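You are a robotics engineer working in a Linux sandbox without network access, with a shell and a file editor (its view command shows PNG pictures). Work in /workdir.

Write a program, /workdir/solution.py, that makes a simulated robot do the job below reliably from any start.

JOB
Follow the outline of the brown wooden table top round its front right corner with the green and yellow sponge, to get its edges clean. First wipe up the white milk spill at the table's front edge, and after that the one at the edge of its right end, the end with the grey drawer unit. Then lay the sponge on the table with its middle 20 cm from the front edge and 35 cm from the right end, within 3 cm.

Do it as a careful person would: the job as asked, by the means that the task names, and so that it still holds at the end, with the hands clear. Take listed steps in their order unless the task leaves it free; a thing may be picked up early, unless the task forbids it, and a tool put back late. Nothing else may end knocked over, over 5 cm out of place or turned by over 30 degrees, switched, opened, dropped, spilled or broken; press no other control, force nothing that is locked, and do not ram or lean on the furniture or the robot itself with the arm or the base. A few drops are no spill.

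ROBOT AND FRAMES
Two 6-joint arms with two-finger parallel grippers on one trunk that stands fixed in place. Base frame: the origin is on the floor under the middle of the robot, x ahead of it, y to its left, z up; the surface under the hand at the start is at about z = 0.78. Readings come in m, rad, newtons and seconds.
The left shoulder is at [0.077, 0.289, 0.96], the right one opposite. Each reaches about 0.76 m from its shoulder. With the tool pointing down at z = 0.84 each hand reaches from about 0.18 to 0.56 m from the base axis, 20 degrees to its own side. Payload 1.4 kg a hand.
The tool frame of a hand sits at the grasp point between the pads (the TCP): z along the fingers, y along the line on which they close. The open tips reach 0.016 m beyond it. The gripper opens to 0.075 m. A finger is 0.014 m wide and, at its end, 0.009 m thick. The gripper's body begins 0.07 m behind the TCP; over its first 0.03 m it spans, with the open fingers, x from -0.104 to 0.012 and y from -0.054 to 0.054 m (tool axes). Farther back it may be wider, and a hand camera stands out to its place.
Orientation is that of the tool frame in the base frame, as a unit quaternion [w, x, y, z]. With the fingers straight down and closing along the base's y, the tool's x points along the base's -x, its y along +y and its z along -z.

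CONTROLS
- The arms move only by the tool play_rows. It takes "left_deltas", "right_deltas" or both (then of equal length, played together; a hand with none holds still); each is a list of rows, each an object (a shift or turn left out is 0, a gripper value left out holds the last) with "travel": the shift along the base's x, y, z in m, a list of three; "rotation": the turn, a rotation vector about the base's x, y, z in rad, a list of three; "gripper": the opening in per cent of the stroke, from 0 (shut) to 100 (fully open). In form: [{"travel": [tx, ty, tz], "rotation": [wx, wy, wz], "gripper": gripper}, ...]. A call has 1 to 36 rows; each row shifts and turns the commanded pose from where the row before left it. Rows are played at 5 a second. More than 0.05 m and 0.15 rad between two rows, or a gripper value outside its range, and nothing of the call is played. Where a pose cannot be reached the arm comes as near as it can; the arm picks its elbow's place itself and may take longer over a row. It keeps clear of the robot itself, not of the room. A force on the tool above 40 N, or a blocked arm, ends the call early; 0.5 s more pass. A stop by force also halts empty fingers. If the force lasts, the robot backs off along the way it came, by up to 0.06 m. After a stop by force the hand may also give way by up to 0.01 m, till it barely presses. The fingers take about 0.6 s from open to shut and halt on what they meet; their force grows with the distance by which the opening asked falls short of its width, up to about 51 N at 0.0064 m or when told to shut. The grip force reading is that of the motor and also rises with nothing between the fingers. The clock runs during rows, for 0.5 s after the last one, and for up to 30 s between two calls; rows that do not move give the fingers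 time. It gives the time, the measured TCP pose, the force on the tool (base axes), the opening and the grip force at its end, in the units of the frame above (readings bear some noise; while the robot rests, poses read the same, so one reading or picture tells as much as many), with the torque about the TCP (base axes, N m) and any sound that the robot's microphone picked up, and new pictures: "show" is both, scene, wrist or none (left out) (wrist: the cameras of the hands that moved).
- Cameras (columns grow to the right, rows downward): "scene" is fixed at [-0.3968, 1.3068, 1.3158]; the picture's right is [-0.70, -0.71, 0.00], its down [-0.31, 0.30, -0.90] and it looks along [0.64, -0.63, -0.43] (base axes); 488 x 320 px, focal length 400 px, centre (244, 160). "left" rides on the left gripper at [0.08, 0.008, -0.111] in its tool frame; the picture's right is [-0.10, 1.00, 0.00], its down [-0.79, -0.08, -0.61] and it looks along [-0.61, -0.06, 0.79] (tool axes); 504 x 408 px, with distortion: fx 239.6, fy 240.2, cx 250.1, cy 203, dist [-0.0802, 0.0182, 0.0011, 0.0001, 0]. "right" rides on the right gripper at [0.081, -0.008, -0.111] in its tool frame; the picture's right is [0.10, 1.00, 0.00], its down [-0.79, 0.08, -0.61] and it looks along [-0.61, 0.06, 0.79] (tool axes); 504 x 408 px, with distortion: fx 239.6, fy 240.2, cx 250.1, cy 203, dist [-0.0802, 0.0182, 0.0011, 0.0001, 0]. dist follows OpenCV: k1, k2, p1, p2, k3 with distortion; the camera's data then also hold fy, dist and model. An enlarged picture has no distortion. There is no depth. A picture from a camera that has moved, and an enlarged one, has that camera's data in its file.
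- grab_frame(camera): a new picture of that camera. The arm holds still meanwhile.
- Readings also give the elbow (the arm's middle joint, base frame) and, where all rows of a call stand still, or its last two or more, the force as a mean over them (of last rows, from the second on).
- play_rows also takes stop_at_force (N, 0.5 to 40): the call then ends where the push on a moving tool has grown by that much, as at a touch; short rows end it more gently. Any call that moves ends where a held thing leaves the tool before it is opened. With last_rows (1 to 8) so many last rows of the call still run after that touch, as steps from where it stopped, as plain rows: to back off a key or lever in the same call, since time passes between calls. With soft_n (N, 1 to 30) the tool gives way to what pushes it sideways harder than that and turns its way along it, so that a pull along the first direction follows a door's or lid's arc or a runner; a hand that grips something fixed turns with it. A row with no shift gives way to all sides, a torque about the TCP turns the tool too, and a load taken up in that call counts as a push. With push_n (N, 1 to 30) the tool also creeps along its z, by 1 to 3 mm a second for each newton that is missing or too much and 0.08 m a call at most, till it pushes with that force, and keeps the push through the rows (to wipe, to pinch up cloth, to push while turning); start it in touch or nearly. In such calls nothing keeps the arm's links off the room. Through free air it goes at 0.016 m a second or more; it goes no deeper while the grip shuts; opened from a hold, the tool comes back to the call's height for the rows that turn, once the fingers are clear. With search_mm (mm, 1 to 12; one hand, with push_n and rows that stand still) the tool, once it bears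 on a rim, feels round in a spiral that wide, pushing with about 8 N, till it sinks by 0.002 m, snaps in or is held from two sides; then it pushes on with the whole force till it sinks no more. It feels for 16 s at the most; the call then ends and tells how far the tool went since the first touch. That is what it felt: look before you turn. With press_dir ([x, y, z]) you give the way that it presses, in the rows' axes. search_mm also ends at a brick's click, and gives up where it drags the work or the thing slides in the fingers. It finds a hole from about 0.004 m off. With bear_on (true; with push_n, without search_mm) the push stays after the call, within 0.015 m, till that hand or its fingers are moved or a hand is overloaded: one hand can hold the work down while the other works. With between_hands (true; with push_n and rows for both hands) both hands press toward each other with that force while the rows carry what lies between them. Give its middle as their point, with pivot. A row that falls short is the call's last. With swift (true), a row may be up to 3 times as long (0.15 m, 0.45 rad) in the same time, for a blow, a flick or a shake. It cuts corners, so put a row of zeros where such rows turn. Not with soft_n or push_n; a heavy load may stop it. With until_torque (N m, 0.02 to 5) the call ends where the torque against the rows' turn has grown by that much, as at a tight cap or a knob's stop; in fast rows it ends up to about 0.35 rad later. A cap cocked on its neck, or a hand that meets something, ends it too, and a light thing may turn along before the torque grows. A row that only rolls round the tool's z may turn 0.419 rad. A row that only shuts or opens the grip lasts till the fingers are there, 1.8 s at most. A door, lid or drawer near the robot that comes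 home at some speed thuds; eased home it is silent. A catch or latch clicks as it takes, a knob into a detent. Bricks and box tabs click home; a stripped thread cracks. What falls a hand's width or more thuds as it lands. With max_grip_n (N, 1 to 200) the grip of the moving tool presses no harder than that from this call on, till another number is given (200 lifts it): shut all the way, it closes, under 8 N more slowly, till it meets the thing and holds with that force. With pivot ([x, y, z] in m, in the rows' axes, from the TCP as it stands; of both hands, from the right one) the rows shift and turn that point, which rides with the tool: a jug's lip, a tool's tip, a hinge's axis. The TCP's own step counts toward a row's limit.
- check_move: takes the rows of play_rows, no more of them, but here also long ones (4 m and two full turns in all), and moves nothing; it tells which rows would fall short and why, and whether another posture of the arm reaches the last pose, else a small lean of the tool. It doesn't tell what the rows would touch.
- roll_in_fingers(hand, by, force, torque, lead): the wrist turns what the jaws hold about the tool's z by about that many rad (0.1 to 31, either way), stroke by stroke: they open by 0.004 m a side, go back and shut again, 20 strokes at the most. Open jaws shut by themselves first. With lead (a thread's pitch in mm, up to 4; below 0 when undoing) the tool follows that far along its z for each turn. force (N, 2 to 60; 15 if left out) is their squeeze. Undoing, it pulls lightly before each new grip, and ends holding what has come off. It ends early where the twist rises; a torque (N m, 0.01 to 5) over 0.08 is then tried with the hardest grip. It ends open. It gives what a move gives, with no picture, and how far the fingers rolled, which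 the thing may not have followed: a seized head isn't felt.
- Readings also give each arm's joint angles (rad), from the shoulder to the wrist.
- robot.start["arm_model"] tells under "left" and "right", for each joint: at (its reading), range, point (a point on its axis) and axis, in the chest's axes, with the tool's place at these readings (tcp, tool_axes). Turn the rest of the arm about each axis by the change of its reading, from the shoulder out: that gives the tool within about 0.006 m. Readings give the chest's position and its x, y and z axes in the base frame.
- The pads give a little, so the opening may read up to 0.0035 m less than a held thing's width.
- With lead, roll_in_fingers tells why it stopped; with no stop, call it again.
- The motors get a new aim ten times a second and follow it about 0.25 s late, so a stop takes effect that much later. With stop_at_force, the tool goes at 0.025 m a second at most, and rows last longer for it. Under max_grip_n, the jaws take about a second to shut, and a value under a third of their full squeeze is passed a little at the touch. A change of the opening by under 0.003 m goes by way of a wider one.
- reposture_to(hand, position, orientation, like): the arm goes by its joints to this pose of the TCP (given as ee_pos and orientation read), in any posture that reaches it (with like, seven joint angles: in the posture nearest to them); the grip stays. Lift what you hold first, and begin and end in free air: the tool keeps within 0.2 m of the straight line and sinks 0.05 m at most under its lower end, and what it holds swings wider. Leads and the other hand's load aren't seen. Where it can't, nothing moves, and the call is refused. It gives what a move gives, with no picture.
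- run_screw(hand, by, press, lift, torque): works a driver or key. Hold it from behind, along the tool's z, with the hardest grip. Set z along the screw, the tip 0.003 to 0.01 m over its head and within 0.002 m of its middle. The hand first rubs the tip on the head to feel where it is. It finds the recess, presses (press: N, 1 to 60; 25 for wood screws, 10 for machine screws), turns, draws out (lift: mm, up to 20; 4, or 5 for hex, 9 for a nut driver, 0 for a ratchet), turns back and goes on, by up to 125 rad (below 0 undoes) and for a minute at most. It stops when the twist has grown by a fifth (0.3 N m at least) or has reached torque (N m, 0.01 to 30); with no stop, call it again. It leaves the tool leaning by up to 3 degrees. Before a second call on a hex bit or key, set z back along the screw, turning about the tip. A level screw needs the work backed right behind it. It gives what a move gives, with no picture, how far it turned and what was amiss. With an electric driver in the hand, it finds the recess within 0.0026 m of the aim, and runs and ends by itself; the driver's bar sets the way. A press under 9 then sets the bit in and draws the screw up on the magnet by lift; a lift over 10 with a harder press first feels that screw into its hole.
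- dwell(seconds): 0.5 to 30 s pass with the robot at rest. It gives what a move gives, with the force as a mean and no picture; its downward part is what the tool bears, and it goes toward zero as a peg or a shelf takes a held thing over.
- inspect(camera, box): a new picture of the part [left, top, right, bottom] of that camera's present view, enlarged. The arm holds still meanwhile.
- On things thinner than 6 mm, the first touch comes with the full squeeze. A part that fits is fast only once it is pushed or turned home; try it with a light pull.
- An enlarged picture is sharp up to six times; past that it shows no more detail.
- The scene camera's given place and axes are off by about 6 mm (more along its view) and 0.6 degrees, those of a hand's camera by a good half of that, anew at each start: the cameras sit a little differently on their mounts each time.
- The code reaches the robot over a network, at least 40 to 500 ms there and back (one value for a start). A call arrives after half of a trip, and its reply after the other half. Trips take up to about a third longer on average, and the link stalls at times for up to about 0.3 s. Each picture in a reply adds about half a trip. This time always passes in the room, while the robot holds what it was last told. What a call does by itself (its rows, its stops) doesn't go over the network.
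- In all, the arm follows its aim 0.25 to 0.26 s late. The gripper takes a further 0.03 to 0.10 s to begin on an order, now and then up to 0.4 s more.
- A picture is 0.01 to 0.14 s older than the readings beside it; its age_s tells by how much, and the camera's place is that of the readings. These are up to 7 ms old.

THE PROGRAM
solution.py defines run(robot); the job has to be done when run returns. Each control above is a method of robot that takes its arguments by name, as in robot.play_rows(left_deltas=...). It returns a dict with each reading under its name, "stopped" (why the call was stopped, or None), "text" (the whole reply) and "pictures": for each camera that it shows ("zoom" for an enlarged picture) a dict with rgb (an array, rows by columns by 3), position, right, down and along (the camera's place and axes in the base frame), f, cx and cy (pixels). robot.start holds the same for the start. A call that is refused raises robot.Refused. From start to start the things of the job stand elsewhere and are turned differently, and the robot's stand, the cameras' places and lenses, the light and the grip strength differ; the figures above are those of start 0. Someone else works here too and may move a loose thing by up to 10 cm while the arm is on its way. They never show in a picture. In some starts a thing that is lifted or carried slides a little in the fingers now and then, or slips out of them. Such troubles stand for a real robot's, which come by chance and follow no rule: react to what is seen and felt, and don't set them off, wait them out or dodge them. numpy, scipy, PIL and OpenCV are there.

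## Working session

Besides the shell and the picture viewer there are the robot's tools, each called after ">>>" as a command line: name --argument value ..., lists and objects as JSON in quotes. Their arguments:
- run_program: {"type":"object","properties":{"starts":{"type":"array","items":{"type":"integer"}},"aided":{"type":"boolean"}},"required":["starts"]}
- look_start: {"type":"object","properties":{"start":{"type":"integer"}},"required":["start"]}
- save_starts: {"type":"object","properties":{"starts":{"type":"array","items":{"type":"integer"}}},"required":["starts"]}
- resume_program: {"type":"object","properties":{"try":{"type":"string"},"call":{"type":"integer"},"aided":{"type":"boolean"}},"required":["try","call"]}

Start 0 reads:
time_s: 0.0
left_ee_pos: [0.3158, 0.1057, 0.9688]
left_orientation: [-0.001, 0.002, 1.0, -0.003]
left_contact_force: [-0.4, -0.2, 0.0]
left_moment: [-0.03, -0.01, -0.06]
left_gripper_width: 0.0749
left_grip_force: 0.0
left_joint angles: [0.572, 0.325, 0.0, 1.491, 1.323, 1.566, 0.569]
left_elbow: [0.1465, 0.2445, 1.2084]
right_ee_pos: [0.3053, -0.1322, 0.9684]
right_orientation: [0.0, -0.001, 1.0, 0.004]
right_contact_force: [-0.2, -0.1, 0.4]
right_moment: [0.0, 0.01, 0.0]
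right_gripper_width: 0.075
right_grip_force: 0.1
right_joint angles: [0.522, 0.234, 0.0, 1.609, 1.293, 1.564, 0.52]
right_elbow: [0.1297, -0.2623, 1.2161]
chest position: [0.0001, 0.0, 0.9599]
chest axes: [[1.0, -0.0002, 0.0], [0.0002, 1.0, 0.0], [0.0, 0.0, 1.0]]
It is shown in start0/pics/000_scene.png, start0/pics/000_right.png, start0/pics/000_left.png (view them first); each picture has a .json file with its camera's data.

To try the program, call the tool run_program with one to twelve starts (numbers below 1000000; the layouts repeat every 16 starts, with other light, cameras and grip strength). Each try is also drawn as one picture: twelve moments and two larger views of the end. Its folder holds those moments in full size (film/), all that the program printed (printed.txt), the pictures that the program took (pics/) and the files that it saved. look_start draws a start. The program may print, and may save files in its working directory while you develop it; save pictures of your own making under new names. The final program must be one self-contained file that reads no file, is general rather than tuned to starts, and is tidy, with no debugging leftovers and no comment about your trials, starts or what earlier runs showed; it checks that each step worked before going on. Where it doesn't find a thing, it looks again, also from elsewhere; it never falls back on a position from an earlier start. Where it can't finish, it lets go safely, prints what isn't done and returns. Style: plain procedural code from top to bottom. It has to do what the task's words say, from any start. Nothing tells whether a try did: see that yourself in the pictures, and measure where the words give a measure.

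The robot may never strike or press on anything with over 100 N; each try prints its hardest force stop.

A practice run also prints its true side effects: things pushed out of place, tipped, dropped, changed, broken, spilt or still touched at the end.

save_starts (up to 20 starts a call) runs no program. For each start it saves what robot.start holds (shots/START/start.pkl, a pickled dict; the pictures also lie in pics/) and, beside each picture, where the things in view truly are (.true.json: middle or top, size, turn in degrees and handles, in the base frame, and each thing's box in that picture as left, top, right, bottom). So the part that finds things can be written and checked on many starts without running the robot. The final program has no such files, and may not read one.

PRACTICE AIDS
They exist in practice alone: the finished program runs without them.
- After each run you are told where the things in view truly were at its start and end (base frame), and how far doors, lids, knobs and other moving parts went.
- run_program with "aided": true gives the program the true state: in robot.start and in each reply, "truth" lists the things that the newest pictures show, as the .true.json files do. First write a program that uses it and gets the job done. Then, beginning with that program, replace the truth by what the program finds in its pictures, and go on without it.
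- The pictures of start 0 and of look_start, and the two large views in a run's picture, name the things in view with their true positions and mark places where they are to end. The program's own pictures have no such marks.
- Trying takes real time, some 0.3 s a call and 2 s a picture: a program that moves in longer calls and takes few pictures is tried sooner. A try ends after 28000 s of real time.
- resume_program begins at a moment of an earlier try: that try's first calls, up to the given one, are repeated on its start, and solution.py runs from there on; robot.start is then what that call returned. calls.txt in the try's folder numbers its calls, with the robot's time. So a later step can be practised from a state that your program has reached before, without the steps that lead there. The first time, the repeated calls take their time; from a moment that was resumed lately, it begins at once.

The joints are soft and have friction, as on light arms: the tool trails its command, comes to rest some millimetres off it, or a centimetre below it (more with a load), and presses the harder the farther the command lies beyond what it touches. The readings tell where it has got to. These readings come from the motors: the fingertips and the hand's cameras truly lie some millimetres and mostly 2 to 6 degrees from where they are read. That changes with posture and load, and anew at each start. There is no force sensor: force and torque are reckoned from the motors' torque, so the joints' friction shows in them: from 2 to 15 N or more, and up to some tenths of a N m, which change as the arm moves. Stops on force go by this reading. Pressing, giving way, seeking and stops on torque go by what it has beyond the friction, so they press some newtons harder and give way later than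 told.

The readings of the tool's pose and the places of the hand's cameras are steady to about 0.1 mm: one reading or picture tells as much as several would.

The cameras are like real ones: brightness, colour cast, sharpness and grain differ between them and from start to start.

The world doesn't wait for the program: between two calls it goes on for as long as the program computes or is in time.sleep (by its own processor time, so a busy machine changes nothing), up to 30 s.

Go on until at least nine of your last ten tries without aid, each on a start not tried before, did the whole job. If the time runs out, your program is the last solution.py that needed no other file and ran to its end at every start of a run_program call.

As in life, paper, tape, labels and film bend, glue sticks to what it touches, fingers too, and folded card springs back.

```bash
cd /workdir; ls -laR . | head -50; cat start0/pics/*.json; nproc; python3 -V
```

```text
.:
total 16
drwxr-xr-x  4 agent agent 4096 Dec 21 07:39 .
drwxr-xr-x 22 root  root  4096 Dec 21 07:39 ..
drwxr-xr-x  2 agent agent 4096 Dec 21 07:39 pics
drwxr-xr-x  3 agent agent 4096 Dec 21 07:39 start0

./pics:
total 8
drwxr-xr-x 2 agent agent 4096 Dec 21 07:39 .
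drwxr-xr-x 4 agent agent 4096 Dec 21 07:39 ..

./start0:
total 12
drwxr-xr-x 3 agent agent 4096 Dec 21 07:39 .
drwxr-xr-x 4 agent agent 4096 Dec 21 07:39 ..
drwxr-xr-x 2 agent agent 4096 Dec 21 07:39 pics

./start0/pics:
total 720
drwxr-xr-x 2 agent agent   4096 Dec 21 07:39 .
drwxr-xr-x 3 agent agent   4096 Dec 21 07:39 ..
-rw-r--r-- 1 agent agent    278 Jan  1  1970 000_left.json
-rw-r--r-- 1 agent agent 245626 Jan  1  1970 000_left.png
-rw-r--r-- 1 agent agent    275 Jan  1  1970 000_right.json
-rw-r--r-- 1 agent agent 253624 Jan  1  1970 000_right.png
-rw-r--r-- 1 agent agent    198 Jan  1  1970 000_scene.json
-rw-r--r-- 1 agent agent 216594 Jan  1  1970 000_scene.png
{"position": [0.2358, 0.1153, 1.0799], "right": [0.1028, 0.9947, -0.0063], "down": [0.7876, -0.0776, 0.6112], "along": [0.6076, -0.0679, -0.7914], "f": 239.6, "cx": 250.1, "cy": 203.0, "fy": 240.2, "dist": [-0.0802, 0.0182, 0.0011, 0.0001, 0], "model": "radial", "age_s": 0.024}{"position": [0.2256, -0.1411, 1.0793], "right": [-0.0991, 0.9951, 0.009], "down": [0.7867, 0.0728, 0.6131], "along": [0.6093, 0.0678, -0.7899], "f": 239.6, "cx": 250.1, "cy": 203.0, "fy": 240.2, "dist": [-0.0802, 0.0182, 0.0011, 0.0001, 0], "model": "radial", "age_s": 0.03}{"position": [-0.3968, 1.3068, 1.3158], "right": [-0.701, -0.7132, 0.0], "down": [-0.3065, 0.3013, -0.9029], "along": [0.6439, -0.633, -0.4298], "f": 400.0, "cx": 244.0, "cy": 160.0, "age_s": 0.032}2
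Python 3.13.15
```

View /workdir/start0/pics/000_scene.png

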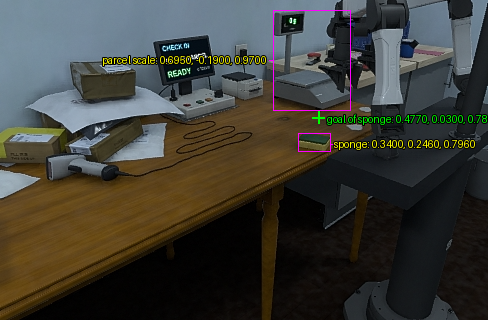

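View /workdir/start0/pics/000_right.png

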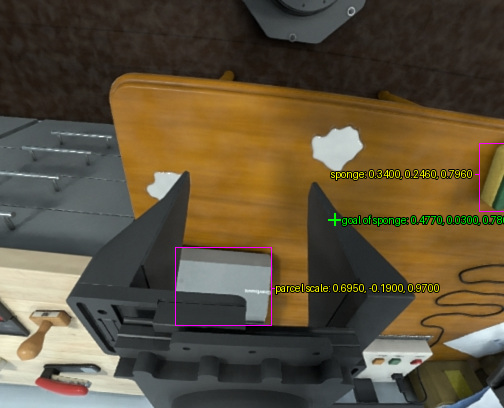

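View /workdir/start0/pics/000_left.png

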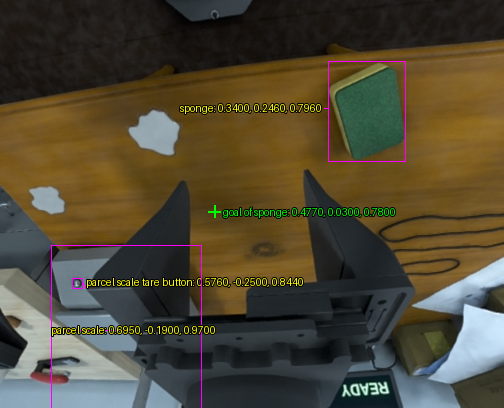

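>>> save_starts --starts '[0,1,2,3,4,5,6,7,8,9,10,11,12,13,14,15]'

```text
shots/0: start.pkl, pics/000_scene.true.json, pics/000_right.true.json, pics/000_left.true.json
shots/1: start.pkl, pics/000_scene.true.json, pics/000_right.true.json, pics/000_left.true.json
shots/2: start.pkl, pics/000_scene.true.json, pics/000_right.true.json, pics/000_left.true.json
shots/3: start.pkl, pics/000_scene.true.json, pics/000_right.true.json, pics/000_left.true.json
shots/4: start.pkl, pics/000_scene.true.json, pics/000_right.true.json, pics/000_left.true.json
shots/5: start.pkl, pics/000_scene.true.json, pics/000_right.true.json, pics/000_left.true.json
shots/6: start.pkl, pics/000_scene.true.json, pics/000_right.true.json, pics/000_left.true.json
shots/7: start.pkl, pics/000_scene.true.json, pics/000_right.true.json, pics/000_left.true.json
shots/8: start.pkl, pics/000_scene.true.json, pics/000_right.true.json, pics/000_left.true.json
shots/9: start.pkl, pics/000_scene.true.json, pics/000_right.true.json, pics/000_left.true.json
shots/10: start.pkl, pics/000_scene.true.json, pics/000_right.true.json, pics/000_left.true.json
shots/11: start.pkl, pics/000_scene.true.json, pics/000_right.true.json, pics/000_left.true.json
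shots/12: start.pkl, pics/000_scene.true.json, pics/000_right.true.json, pics/000_left.true.json
shots/13: start.pkl, pics/000_scene.true.json, pics/000_right.true.json, pics/000_left.true.json
shots/14: start.pkl, pics/000_scene.true.json, pics/000_right.true.json, pics/000_left.true.json
shots/15: start.pkl, pics/000_scene.true.json, pics/000_right.true.json, pics/000_left.true.json
```

```bash
cd /workdir; ls shots/0 shots/0/pics; cat shots/0/pics/*.true.json; echo; python3 -c "
import pickle,numpy as np
s=pickle.load(open('shots/0/start.pkl','rb'))
for k,v in s.items():
    if k=='pictures':
        for c,p in v.items(): print(c,{a:(b if a!='rgb' else np.asarray(b).shape) for a,b in p.items()})
    else: print(k,':',v)
"
for i in $(seq 0 15); do echo $i; cat shots/$i/pics/000_scene.true.json; echo; done
```

```text
shots/0:
pics
start.pkl

shots/0/pics:
000_left.json
000_left.png
000_left.true.json
000_right.json
000_right.png
000_right.true.json
000_scene.json
000_scene.png
000_scene.true.json
{"time_s": 0.0, "things": [{"name": "sponge", "centre": [0.34, 0.246, 0.796], "corners": [[0.393, 0.234, 0.783], [0.371, 0.29, 0.783], [0.288, 0.258, 0.797], [0.309, 0.202, 0.783]], "top_z": 0.812, "box": [328, 61, 405, 161]}, {"name": "table front strip", "top": [0.407, 0.55, 0.78], "size": [1.2, 0.23], "yaw": -90.0}, {"name": "parcel scale tare button", "centre": [0.576, -0.25, 0.844], "handles": [[0.576, -0.25, 0.846]], "moves": "slides", "axis": [0.51, 0.0, -0.86], "now": -0.0, "shut_open": [0.0, 0.002], "box": [72, 278, 82, 288]}, {"name": "parcel scale", "centre": [0.695, -0.19, 0.97], "size": [0.24, 0.31, 0.38], "yaw": -90.0, "tilt": 0, "foot_top_z": [0.78, 1.16], "box": [51, 245, 201, 419]}]}{"time_s": 0.0, "things": [{"name": "sponge", "centre": [0.34, 0.246, 0.796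], "corners": [[0.393, 0.234, 0.783], [0.371, 0.29, 0.783], [0.288, 0.258, 0.797], [0.309, 0.202, 0.783]], "top_z": 0.812, "box": [479, 143, 510, 211]}, {"name": "table front strip", "top": [0.407, 0.55, 0.78], "size": [1.2, 0.23], "yaw": -90.0}, {"name": "parcel scale tare button", "centre": [0.576, -0.25, 0.844], "handles": [[0.576, -0.25, 0.846]], "moves": "slides", "axis": [0.51, 0.0, -0.86], "now": -0.0, "shut_open": [0.0, 0.002]}, {"name": "parcel scale", "centre": [0.695, -0.19, 0.97], "size": [0.24, 0.31, 0.38], "yaw": -90.0, "tilt": 0, "foot_top_z": [0.78, 1.16], "box": [175, 247, 271, 325]}]}{"time_s": 0.0, "things": [{"name": "sponge", "centre": [0.34, 0.246, 0.796], "corners": [[0.393, 0.234, 0.783], [0.371, 0.29, 0.783], [0.288, 0.258, 0.797], [0.309, 0.202, 0.783]], "top_z": 0.812, "box": [298, 133, 330, 151]}, {"name": "table front strip", "top": [0.407, 0.55, 0.78], "size": [1.2, 0.23], "yaw": -90.0}, {"name": "parcel scale tare button", "centre": [0.576, -0.25, 0.844], "handles": [[0.576, -0.25, 0.846]], "moves": "slides", "axis": [0.51, 0.0, -0.86], "now": -0.0, "shut_open": [0.0, 0.002]}, {"name": "parcel scale", "centre": [0.695, -0.19, 0.97], "size": [0.24, 0.31, 0.38], "yaw": -90.0, "tilt": 0, "foot_top_z": [0.78, 1.16], "box": [273, 10, 350, 110]}]}
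stopped : None
text : time_s: 0.0
left_ee_pos: [0.3158, 0.1057, 0.9688]
left_orientation: [-0.001, 0.002, 1.0, -0.003]
left_contact_force: [-0.4, -0.2, 0.0]
left_moment: [-0.03, -0.01, -0.06]
left_gripper_width: 0.0749
left_grip_force: 0.0
left_joint angles: [0.572, 0.325, 0.0, 1.491, 1.323, 1.566, 0.569]
left_elbow: [0.1465, 0.2445, 1.2084]
right_ee_pos: [0.3053, -0.1322, 0.9684]
right_orientation: [0.0, -0.001, 1.0, 0.004]
right_contact_force: [-0.2, -0.1, 0.4]
right_moment: [0.0, 0.01, 0.0]
right_gripper_width: 0.075
right_grip_force: 0.1
right_joint angles: [0.522, 0.234, 0.0, 1.609, 1.293, 1.564, 0.52]
right_elbow: [0.1297, -0.2623, 1.2161]
chest position: [0.0001, 0.0, 0.9599]
chest axes: [[1.0, -0.0002, 0.0], [0.0002, 1.0, 0.0], [0.0, 0.0, 1.0]]
time_s : 0.0
left_ee_pos : [0.3158, 0.1057, 0.9688]
left_orientation : [-0.001, 0.002, 1.0, -0.003]
left_contact_force : [-0.4, -0.2, 0.0]
left_moment : [-0.03, -0.01, -0.06]
left_gripper_width : 0.0749
left_grip_force : 0.0
left_joint angles : [0.572, 0.325, 0.0, 1.491, 1.323, 1.566, 0.569]
left_elbow : [0.1465, 0.2445, 1.2084]
right_ee_pos : [0.3053, -0.1322, 0.9684]
right_orientation : [0.0, -0.001, 1.0, 0.004]
right_contact_force : [-0.2, -0.1, 0.4]
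right_moment : [0.0, 0.01, 0.0]
right_gripper_width : 0.075
right_grip_force : 0.1
right_joint angles : [0.522, 0.234, 0.0, 1.609, 1.293, 1.564, 0.52]
right_elbow : [0.1297, -0.2623, 1.2161]
chest position : [0.0001, 0.0, 0.9599]
chest axes : [[1.0, -0.0002, 0.0], [0.0002, 1.0, 0.0], [0.0, 0.0, 1.0]]
scene {'position': array([-0.3968,  1.3068,  1.3158]), 'right': array([-0.701 , -0.7132,  0.    ]), 'down': array([-0.3065,  0.3013, -0.9029]), 'along': array([ 0.6439, -0.633 , -0.4298]), 'f': 400.0, 'cx': 244.0, 'cy': 160.0, 'age_s': 0.032, 'rgb': (320, 488, 3)}
right {'position': array([ 0.2256, -0.1411,  1.0793]), 'right': array([-0.0991,  0.9951,  0.009 ]), 'down': array([0.7867, 0.0728, 0.6131]), 'along': array([ 0.6093,  0.0678, -0.7899]), 'f': 239.6, 'cx': 250.1, 'cy': 203.0, 'fy': 240.2, 'dist': array([-0.0802,  0.0182,  0.0011,  0.0001,  0.    ]), 'model': 'radial', 'age_s': 0.03, 'rgb': (408, 504, 3)}
left {'position': array([0.2358, 0.1153, 1.0799]), 'right': array([ 0.1028,  0.9947, -0.0063]), 'down': array([ 0.7876, -0.0776,  0.6112]), 'along': array([ 0.6076, -0.0679, -0.7914]), 'f': 239.6, 'cx': 250.1, 'cy': 203.0, 'fy': 240.2, 'dist': array([-0.0802,  0.0182,  0.0011,  0.0001,  0.    ]), 'model': 'radial', 'age_s': 0.024, 'rgb': (408, 504, 3)}
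arm_model : {'left': {'at': [0.57299, 0.32463, 0.0, 1.49103, 1.32348, 1.56504, 0.5688], 'range': [[-2.58309, 3.01942], [-1.53589, 2.05949], [0.0, 0.0], [0.03491, 3.05433], [-1.53589, 1.53589], [0.03491, 3.10669], [-2.05949, 2.05949]], 'point': [[0.06, 0.3, -0.0409], [0.0768, 0.2891, 0.0], [0.0768, 0.2891, 0.0], [0.1475, 0.2435, 0.2502], [0.3595, 0.1068, 0.249], [0.3929, 0.0853, 0.1751], [0.3596, 0.1065, 0.1397]], 'axis': [[0.0, 0.0, -1.0], [0.5421, 0.8403, 0.0], [0.0, 0.0, 0.0], [0.5421, 0.8403, 0.0], [0.5421, 0.8403, 0.0], [0.8403, -0.5421, 0.0025], [0.0011, 0.0062, 1.0]], 'slides': [False, False, False, False, False, False, False], 'tcp': [0.3155, 0.1058, 0.0088], 'tool_axes': [[-1.0, 0.0041, 0.0011], [0.0041, 1.0, -0.0062], [-0.0011, -0.0062, -1.0]]}, 'right': {'at': [0.5222, 0.23387, 0.0, 1.60902, 1.29364, 1.56329, 0.51976], 'range': [[-2.58309, 3.01942], [-1.53589, 2.05949], [0.0, 0.0], [0.03491, 3.05433], [-1.53589, 1.53589], [0.03491, 3.10669], [-2.05949, 2.05949]], 'point': [[0.06, -0.3, -0.0409], [0.0773, -0.29, 0.0], [0.0773, -0.29, 0.0], [0.1304, -0.2595, 0.2568], [0.3489, -0.1337, 0.2488], [0.3834, -0.1139, 0.175], [0.3492, -0.1332, 0.1395]], 'axis': [[0.0, 0.0, 1.0], [-0.4988, 0.8667, 0.0], [0.0, 0.0, 0.0], [-0.4988, 0.8667, 0.0], [-0.4988, 0.8667, 0.0], [-0.8667, -0.4988, -0.0051], [0.0007, 0.009, -1.0]], 'slides': [False, False, False, False, False, False, False], 'tcp': [0.3053, -0.1322, 0.0084], 'tool_axes': [[-1.0, -0.0025, -0.0008], [-0.0025, 1.0, 0.009], [0.0007, 0.009, -1.0]]}}
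0
{"time_s": 0.0, "things": [{"name": "sponge", "centre": [0.34, 0.246, 0.796], "corners": [[0.393, 0.234, 0.783], [0.371, 0.29, 0.783], [0.288, 0.258, 0.797], [0.309, 0.202, 0.783]], "top_z": 0.812, "box": [298, 133, 330, 151]}, {"name": "table front strip", "top": [0.407, 0.55, 0.78], "size": [1.2, 0.23], "yaw": -90.0}, {"name": "parcel scale tare button", "centre": [0.576, -0.25, 0.844], "handles": [[0.576, -0.25, 0.846]], "moves": "slides", "axis": [0.51, 0.0, -0.86], "now": -0.0, "shut_open": [0.0, 0.002]}, {"name": "parcel scale", "centre": [0.695, -0.19, 0.97], "size": [0.24, 0.31, 0.38], "yaw": -90.0, "tilt": 0, "foot_top_z": [0.78, 1.16], "box": [273, 10, 350, 110]}]}
1
{"time_s": 0.0, "things": [{"name": "sponge", "centre": [0.439, 0.214, 0.796], "corners": [[0.473, 0.172, 0.783], [0.464, 0.262, 0.809], [0.405, 0.255, 0.783], [0.414, 0.166, 0.783]], "top_z": 0.812, "box": [308, 124, 335, 140]}, {"name": "table front strip", "top": [0.457, 0.6, 0.78], "size": [1.2, 0.23], "yaw": -90.0}, {"name": "parcel scale tare button", "centre": [0.626, -0.2, 0.844], "handles": [[0.626, -0.2, 0.846]], "moves": "slides", "axis": [0.51, 0.0, -0.86], "now": -0.0, "shut_open": [0.0, 0.002]}]}
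2
{"time_s": 0.0, "things": [{"name": "sponge", "centre": [0.523, 0.257, 0.796], "corners": [[0.577, 0.255, 0.783], [0.504, 0.307, 0.797], [0.469, 0.259, 0.783], [0.542, 0.206, 0.783]], "top_z": 0.812, "box": [158, 133, 185, 148]}, {"name": "table front strip", "top": [0.507, 0.6, 0.78], "size": [1.2, 0.23], "yaw": -90.0}]}
3
{"time_s": 0.0, "things": [{"name": "sponge", "centre": [0.453, 0.228, 0.796], "corners": [[0.507, 0.222, 0.797], [0.438, 0.28, 0.809], [0.399, 0.234, 0.783], [0.468, 0.176, 0.783]], "top_z": 0.812, "box": [262, 107, 289, 121]}, {"name": "table front strip", "top": [0.507, 0.65, 0.78], "size": [1.2, 0.23], "yaw": -90.0}, {"name": "parcel scale tare button", "centre": [0.676, -0.15, 0.844], "handles": [[0.676, -0.15, 0.846]], "moves": "slides", "axis": [0.51, 0.0, -0.86], "now": -0.0, "shut_open": [0.0, 0.002]}]}
4
{"time_s": 0.0, "things": [{"name": "sponge", "centre": [0.524, 0.223, 0.796], "corners": [[0.577, 0.213, 0.809], [0.554, 0.268, 0.783], [0.471, 0.233, 0.783], [0.495, 0.178, 0.797]], "top_z": 0.812, "box": [192, 100, 216, 113]}, {"name": "table front strip", "top": [0.457, 0.6, 0.78], "size": [1.2, 0.23], "yaw": -90.0}, {"name": "parcel scale tare button", "centre": [0.626, -0.2, 0.844], "handles": [[0.626, -0.2, 0.846]], "moves": "slides", "axis": [0.51, 0.0, -0.86], "now": -0.0, "shut_open": [0.0, 0.002]}]}
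5
{"time_s": 0.0, "things": [{"name": "sponge", "centre": [0.563, 0.083, 0.796], "corners": [[0.613, 0.062, 0.783], [0.563, 0.137, 0.797], [0.513, 0.104, 0.783], [0.563, 0.029, 0.783]], "top_z": 0.812, "box": [337, 196, 384, 241]}, {"name": "table front strip", "top": [0.457, 0.6, 0.78], "size": [1.2, 0.23], "yaw": -90.0}, {"name": "parcel scale tare button", "centre": [0.626, -0.2, 0.844], "handles": [[0.626, -0.2, 0.846]], "moves": "slides", "axis": [0.51, 0.0, -0.86], "now": -0.0, "shut_open": [0.0, 0.002]}]}
6
{"time_s": 0.0, "things": [{"name": "sponge", "centre": [0.56, 0.115, 0.796], "corners": [[0.611, 0.098, 0.797], [0.556, 0.169, 0.783], [0.509, 0.132, 0.797], [0.564, 0.061, 0.809]], "top_z": 0.812, "box": [309, 199, 365, 234]}, {"name": "table front strip", "top": [0.507, 0.6, 0.78], "size": [1.2, 0.23], "yaw": -90.0}, {"name": "parcel scale tare button", "centre": [0.676, -0.2, 0.844], "handles": [[0.676, -0.2, 0.846]], "moves": "slides", "axis": [0.51, 0.0, -0.86], "now": -0.0, "shut_open": [0.0, 0.002], "box": [443, 276, 460, 288]}]}
7
{"time_s": 0.0, "things": [{"name": "sponge", "centre": [0.396, 0.225, 0.796], "corners": [[0.448, 0.21, 0.783], [0.391, 0.278, 0.797], [0.344, 0.24, 0.783], [0.402, 0.171, 0.783]], "top_z": 0.812, "box": [101, 131, 138, 149]}, {"name": "table front strip", "top": [0.407, 0.6, 0.78], "size": [1.2, 0.23], "yaw": -90.0}, {"name": "parcel scale", "centre": [0.695, -0.14, 0.97], "size": [0.24, 0.31, 0.38], "yaw": -90.0, "tilt": 0, "foot_top_z": [0.78, 1.16], "box": [0, 100, 45, 139]}]}
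8
{"time_s": 0.0, "things": [{"name": "sponge", "centre": [0.528, 0.312, 0.796], "corners": [[0.562, 0.354, 0.797], [0.502, 0.359, 0.783], [0.494, 0.27, 0.783], [0.554, 0.264, 0.783]], "top_z": 0.812, "box": [285, 161, 313, 174]}, {"name": "table front strip", "top": [0.507, 0.65, 0.78], "size": [1.2, 0.23], "yaw": -90.0}, {"name": "parcel scale tare button", "centre": [0.676, -0.15, 0.844], "handles": [[0.676, -0.15, 0.846]], "moves": "slides", "axis": [0.51, 0.0, -0.86], "now": -0.0, "shut_open": [0.0, 0.002]}]}
9
{"time_s": 0.0, "things": [{"name": "sponge", "centre": [0.513, 0.282, 0.796], "corners": [[0.565, 0.269, 0.809], [0.545, 0.325, 0.783], [0.461, 0.295, 0.783], [0.481, 0.238, 0.797]], "top_z": 0.812, "box": [213, 99, 235, 111]}, {"name": "table front strip", "top": [0.457, 0.6, 0.78], "size": [1.2, 0.23], "yaw": -90.0}]}
10
{"time_s": 0.0, "things": [{"name": "sponge", "centre": [0.598, 0.152, 0.796], "corners": [[0.649, 0.169, 0.797], [0.563, 0.193, 0.809], [0.547, 0.135, 0.783], [0.633, 0.111, 0.783]], "top_z": 0.812, "box": [349, 165, 404, 204]}, {"name": "table front strip", "top": [0.507, 0.55, 0.78], "size": [1.2, 0.23], "yaw": -90.0}]}
11
{"time_s": 0.0, "things": [{"name": "sponge", "centre": [0.435, 0.181, 0.796], "corners": [[0.48, 0.152, 0.797], [0.479, 0.212, 0.783], [0.39, 0.21, 0.783], [0.391, 0.15, 0.783]], "top_z": 0.812, "box": [104, 122, 138, 142]}, {"name": "table front strip", "top": [0.407, 0.6, 0.78], "size": [1.2, 0.23], "yaw": -90.0}]}
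12
{"time_s": 0.0, "things": [{"name": "sponge", "centre": [0.439, 0.175, 0.796], "corners": [[0.471, 0.131, 0.797], [0.467, 0.221, 0.809], [0.407, 0.218, 0.783], [0.411, 0.129, 0.783]], "top_z": 0.812, "box": [255, 117, 277, 133]}, {"name": "table front strip", "top": [0.407, 0.6, 0.78], "size": [1.2, 0.23], "yaw": -90.0}, {"name": "parcel scale tare button", "centre": [0.576, -0.2, 0.844], "handles": [[0.576, -0.2, 0.846]], "moves": "slides", "axis": [0.51, 0.0, -0.86], "now": -0.0, "shut_open": [0.0, 0.002]}]}
13
{"time_s": 0.0, "things": [{"name": "sponge", "centre": [0.392, 0.25, 0.796], "corners": [[0.427, 0.209, 0.783], [0.416, 0.298, 0.783], [0.357, 0.291, 0.783], [0.368, 0.202, 0.797]], "top_z": 0.812, "box": [293, 130, 317, 147]}, {"name": "table front strip", "top": [0.457, 0.65, 0.78], "size": [1.2, 0.23], "yaw": -90.0}, {"name": "parcel scale tare button", "centre": [0.626, -0.15, 0.844], "handles": [[0.626, -0.15, 0.846]], "moves": "slides", "axis": [0.51, 0.0, -0.86], "now": -0.0, "shut_open": [0.0, 0.002]}]}
14
{"time_s": 0.0, "things": [{"name": "sponge", "centre": [0.435, 0.237, 0.796], "corners": [[0.489, 0.236, 0.783], [0.416, 0.287, 0.783], [0.381, 0.238, 0.783], [0.454, 0.187, 0.797]], "top_z": 0.812, "box": [277, 119, 308, 137]}, {"name": "table front strip", "top": [0.507, 0.55, 0.78], "size": [1.2, 0.23], "yaw": -90.0}]}
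15
{"time_s": 0.0, "things": [{"name": "sponge", "centre": [0.522, 0.3, 0.796], "corners": [[0.573, 0.317, 0.783], [0.487, 0.341, 0.797], [0.471, 0.283, 0.783], [0.558, 0.26, 0.783]], "top_z": 0.812, "box": [122, 121, 153, 136]}, {"name": "table front strip", "top": [0.457, 0.65, 0.78], "size": [1.2, 0.23], "yaw": -90.0}, {"name": "parcel scale tare button", "centre": [0.626, -0.15, 0.844], "handles": [[0.626, -0.15, 0.846]], "moves": "slides", "axis": [0.51, 0.0, -0.86], "now": -0.0, "shut_open": [0.0, 0.002]}]}
```

```bash
cd /workdir; mkdir -p dev; python3 -c "
import pickle,numpy as np,cv2
for cam in ['right','left','scene']:
  for part in range(2):
    ims=[]
    for i in range(part*8,part*8+8):
        s=pickle.load(open(f'shots/{i}/start.pkl','rb'))
        im=np.ascontiguousarray(np.asarray(s['pictures'][cam]['rgb'])[:,:,::-1])
        im=cv2.resize(im,(504,408)) if cam!='scene' else im
        cv2.putText(im,str(i),(5,25),0,0.8,(0,0,255),2)
        ims.append(im)
    print(cam,[i.shape for i in ims])
    ims.append(ims[0]*0)
    cv2.imwrite(f'dev/m_{cam}{part}.png',np.vstack([np.hstack(ims[r*3:r*3+3]) for r in range(3)]))
"
```

```text
right [(408, 504, 3), (408, 504, 3), (408, 504, 3), (408, 504, 3), (408, 504, 3), (408, 504, 3), (408, 504, 3), (408, 504, 3)]
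right [(408, 504, 3), (408, 504, 3), (408, 504, 3), (408, 504, 3), (408, 504, 3), (408, 504, 3), (408, 504, 3), (408, 504, 3)]
left [(408, 504, 3), (408, 504, 3), (408, 504, 3), (408, 504, 3), (408, 504, 3), (408, 504, 3), (408, 504, 3), (408, 504, 3)]
left [(408, 504, 3), (408, 504, 3), (408, 504, 3), (408, 504, 3), (408, 504, 3), (408, 504, 3), (408, 504, 3), (408, 504, 3)]
scene [(320, 488, 3), (320, 488, 3), (320, 488, 3), (320, 488, 3), (320, 488, 3), (320, 488, 3), (320, 488, 3), (320, 488, 3)]
scene [(320, 488, 3), (320, 488, 3), (320, 488, 3), (320, 488, 3), (320, 488, 3), (320, 488, 3), (320, 488, 3), (320, 488, 3)]
```

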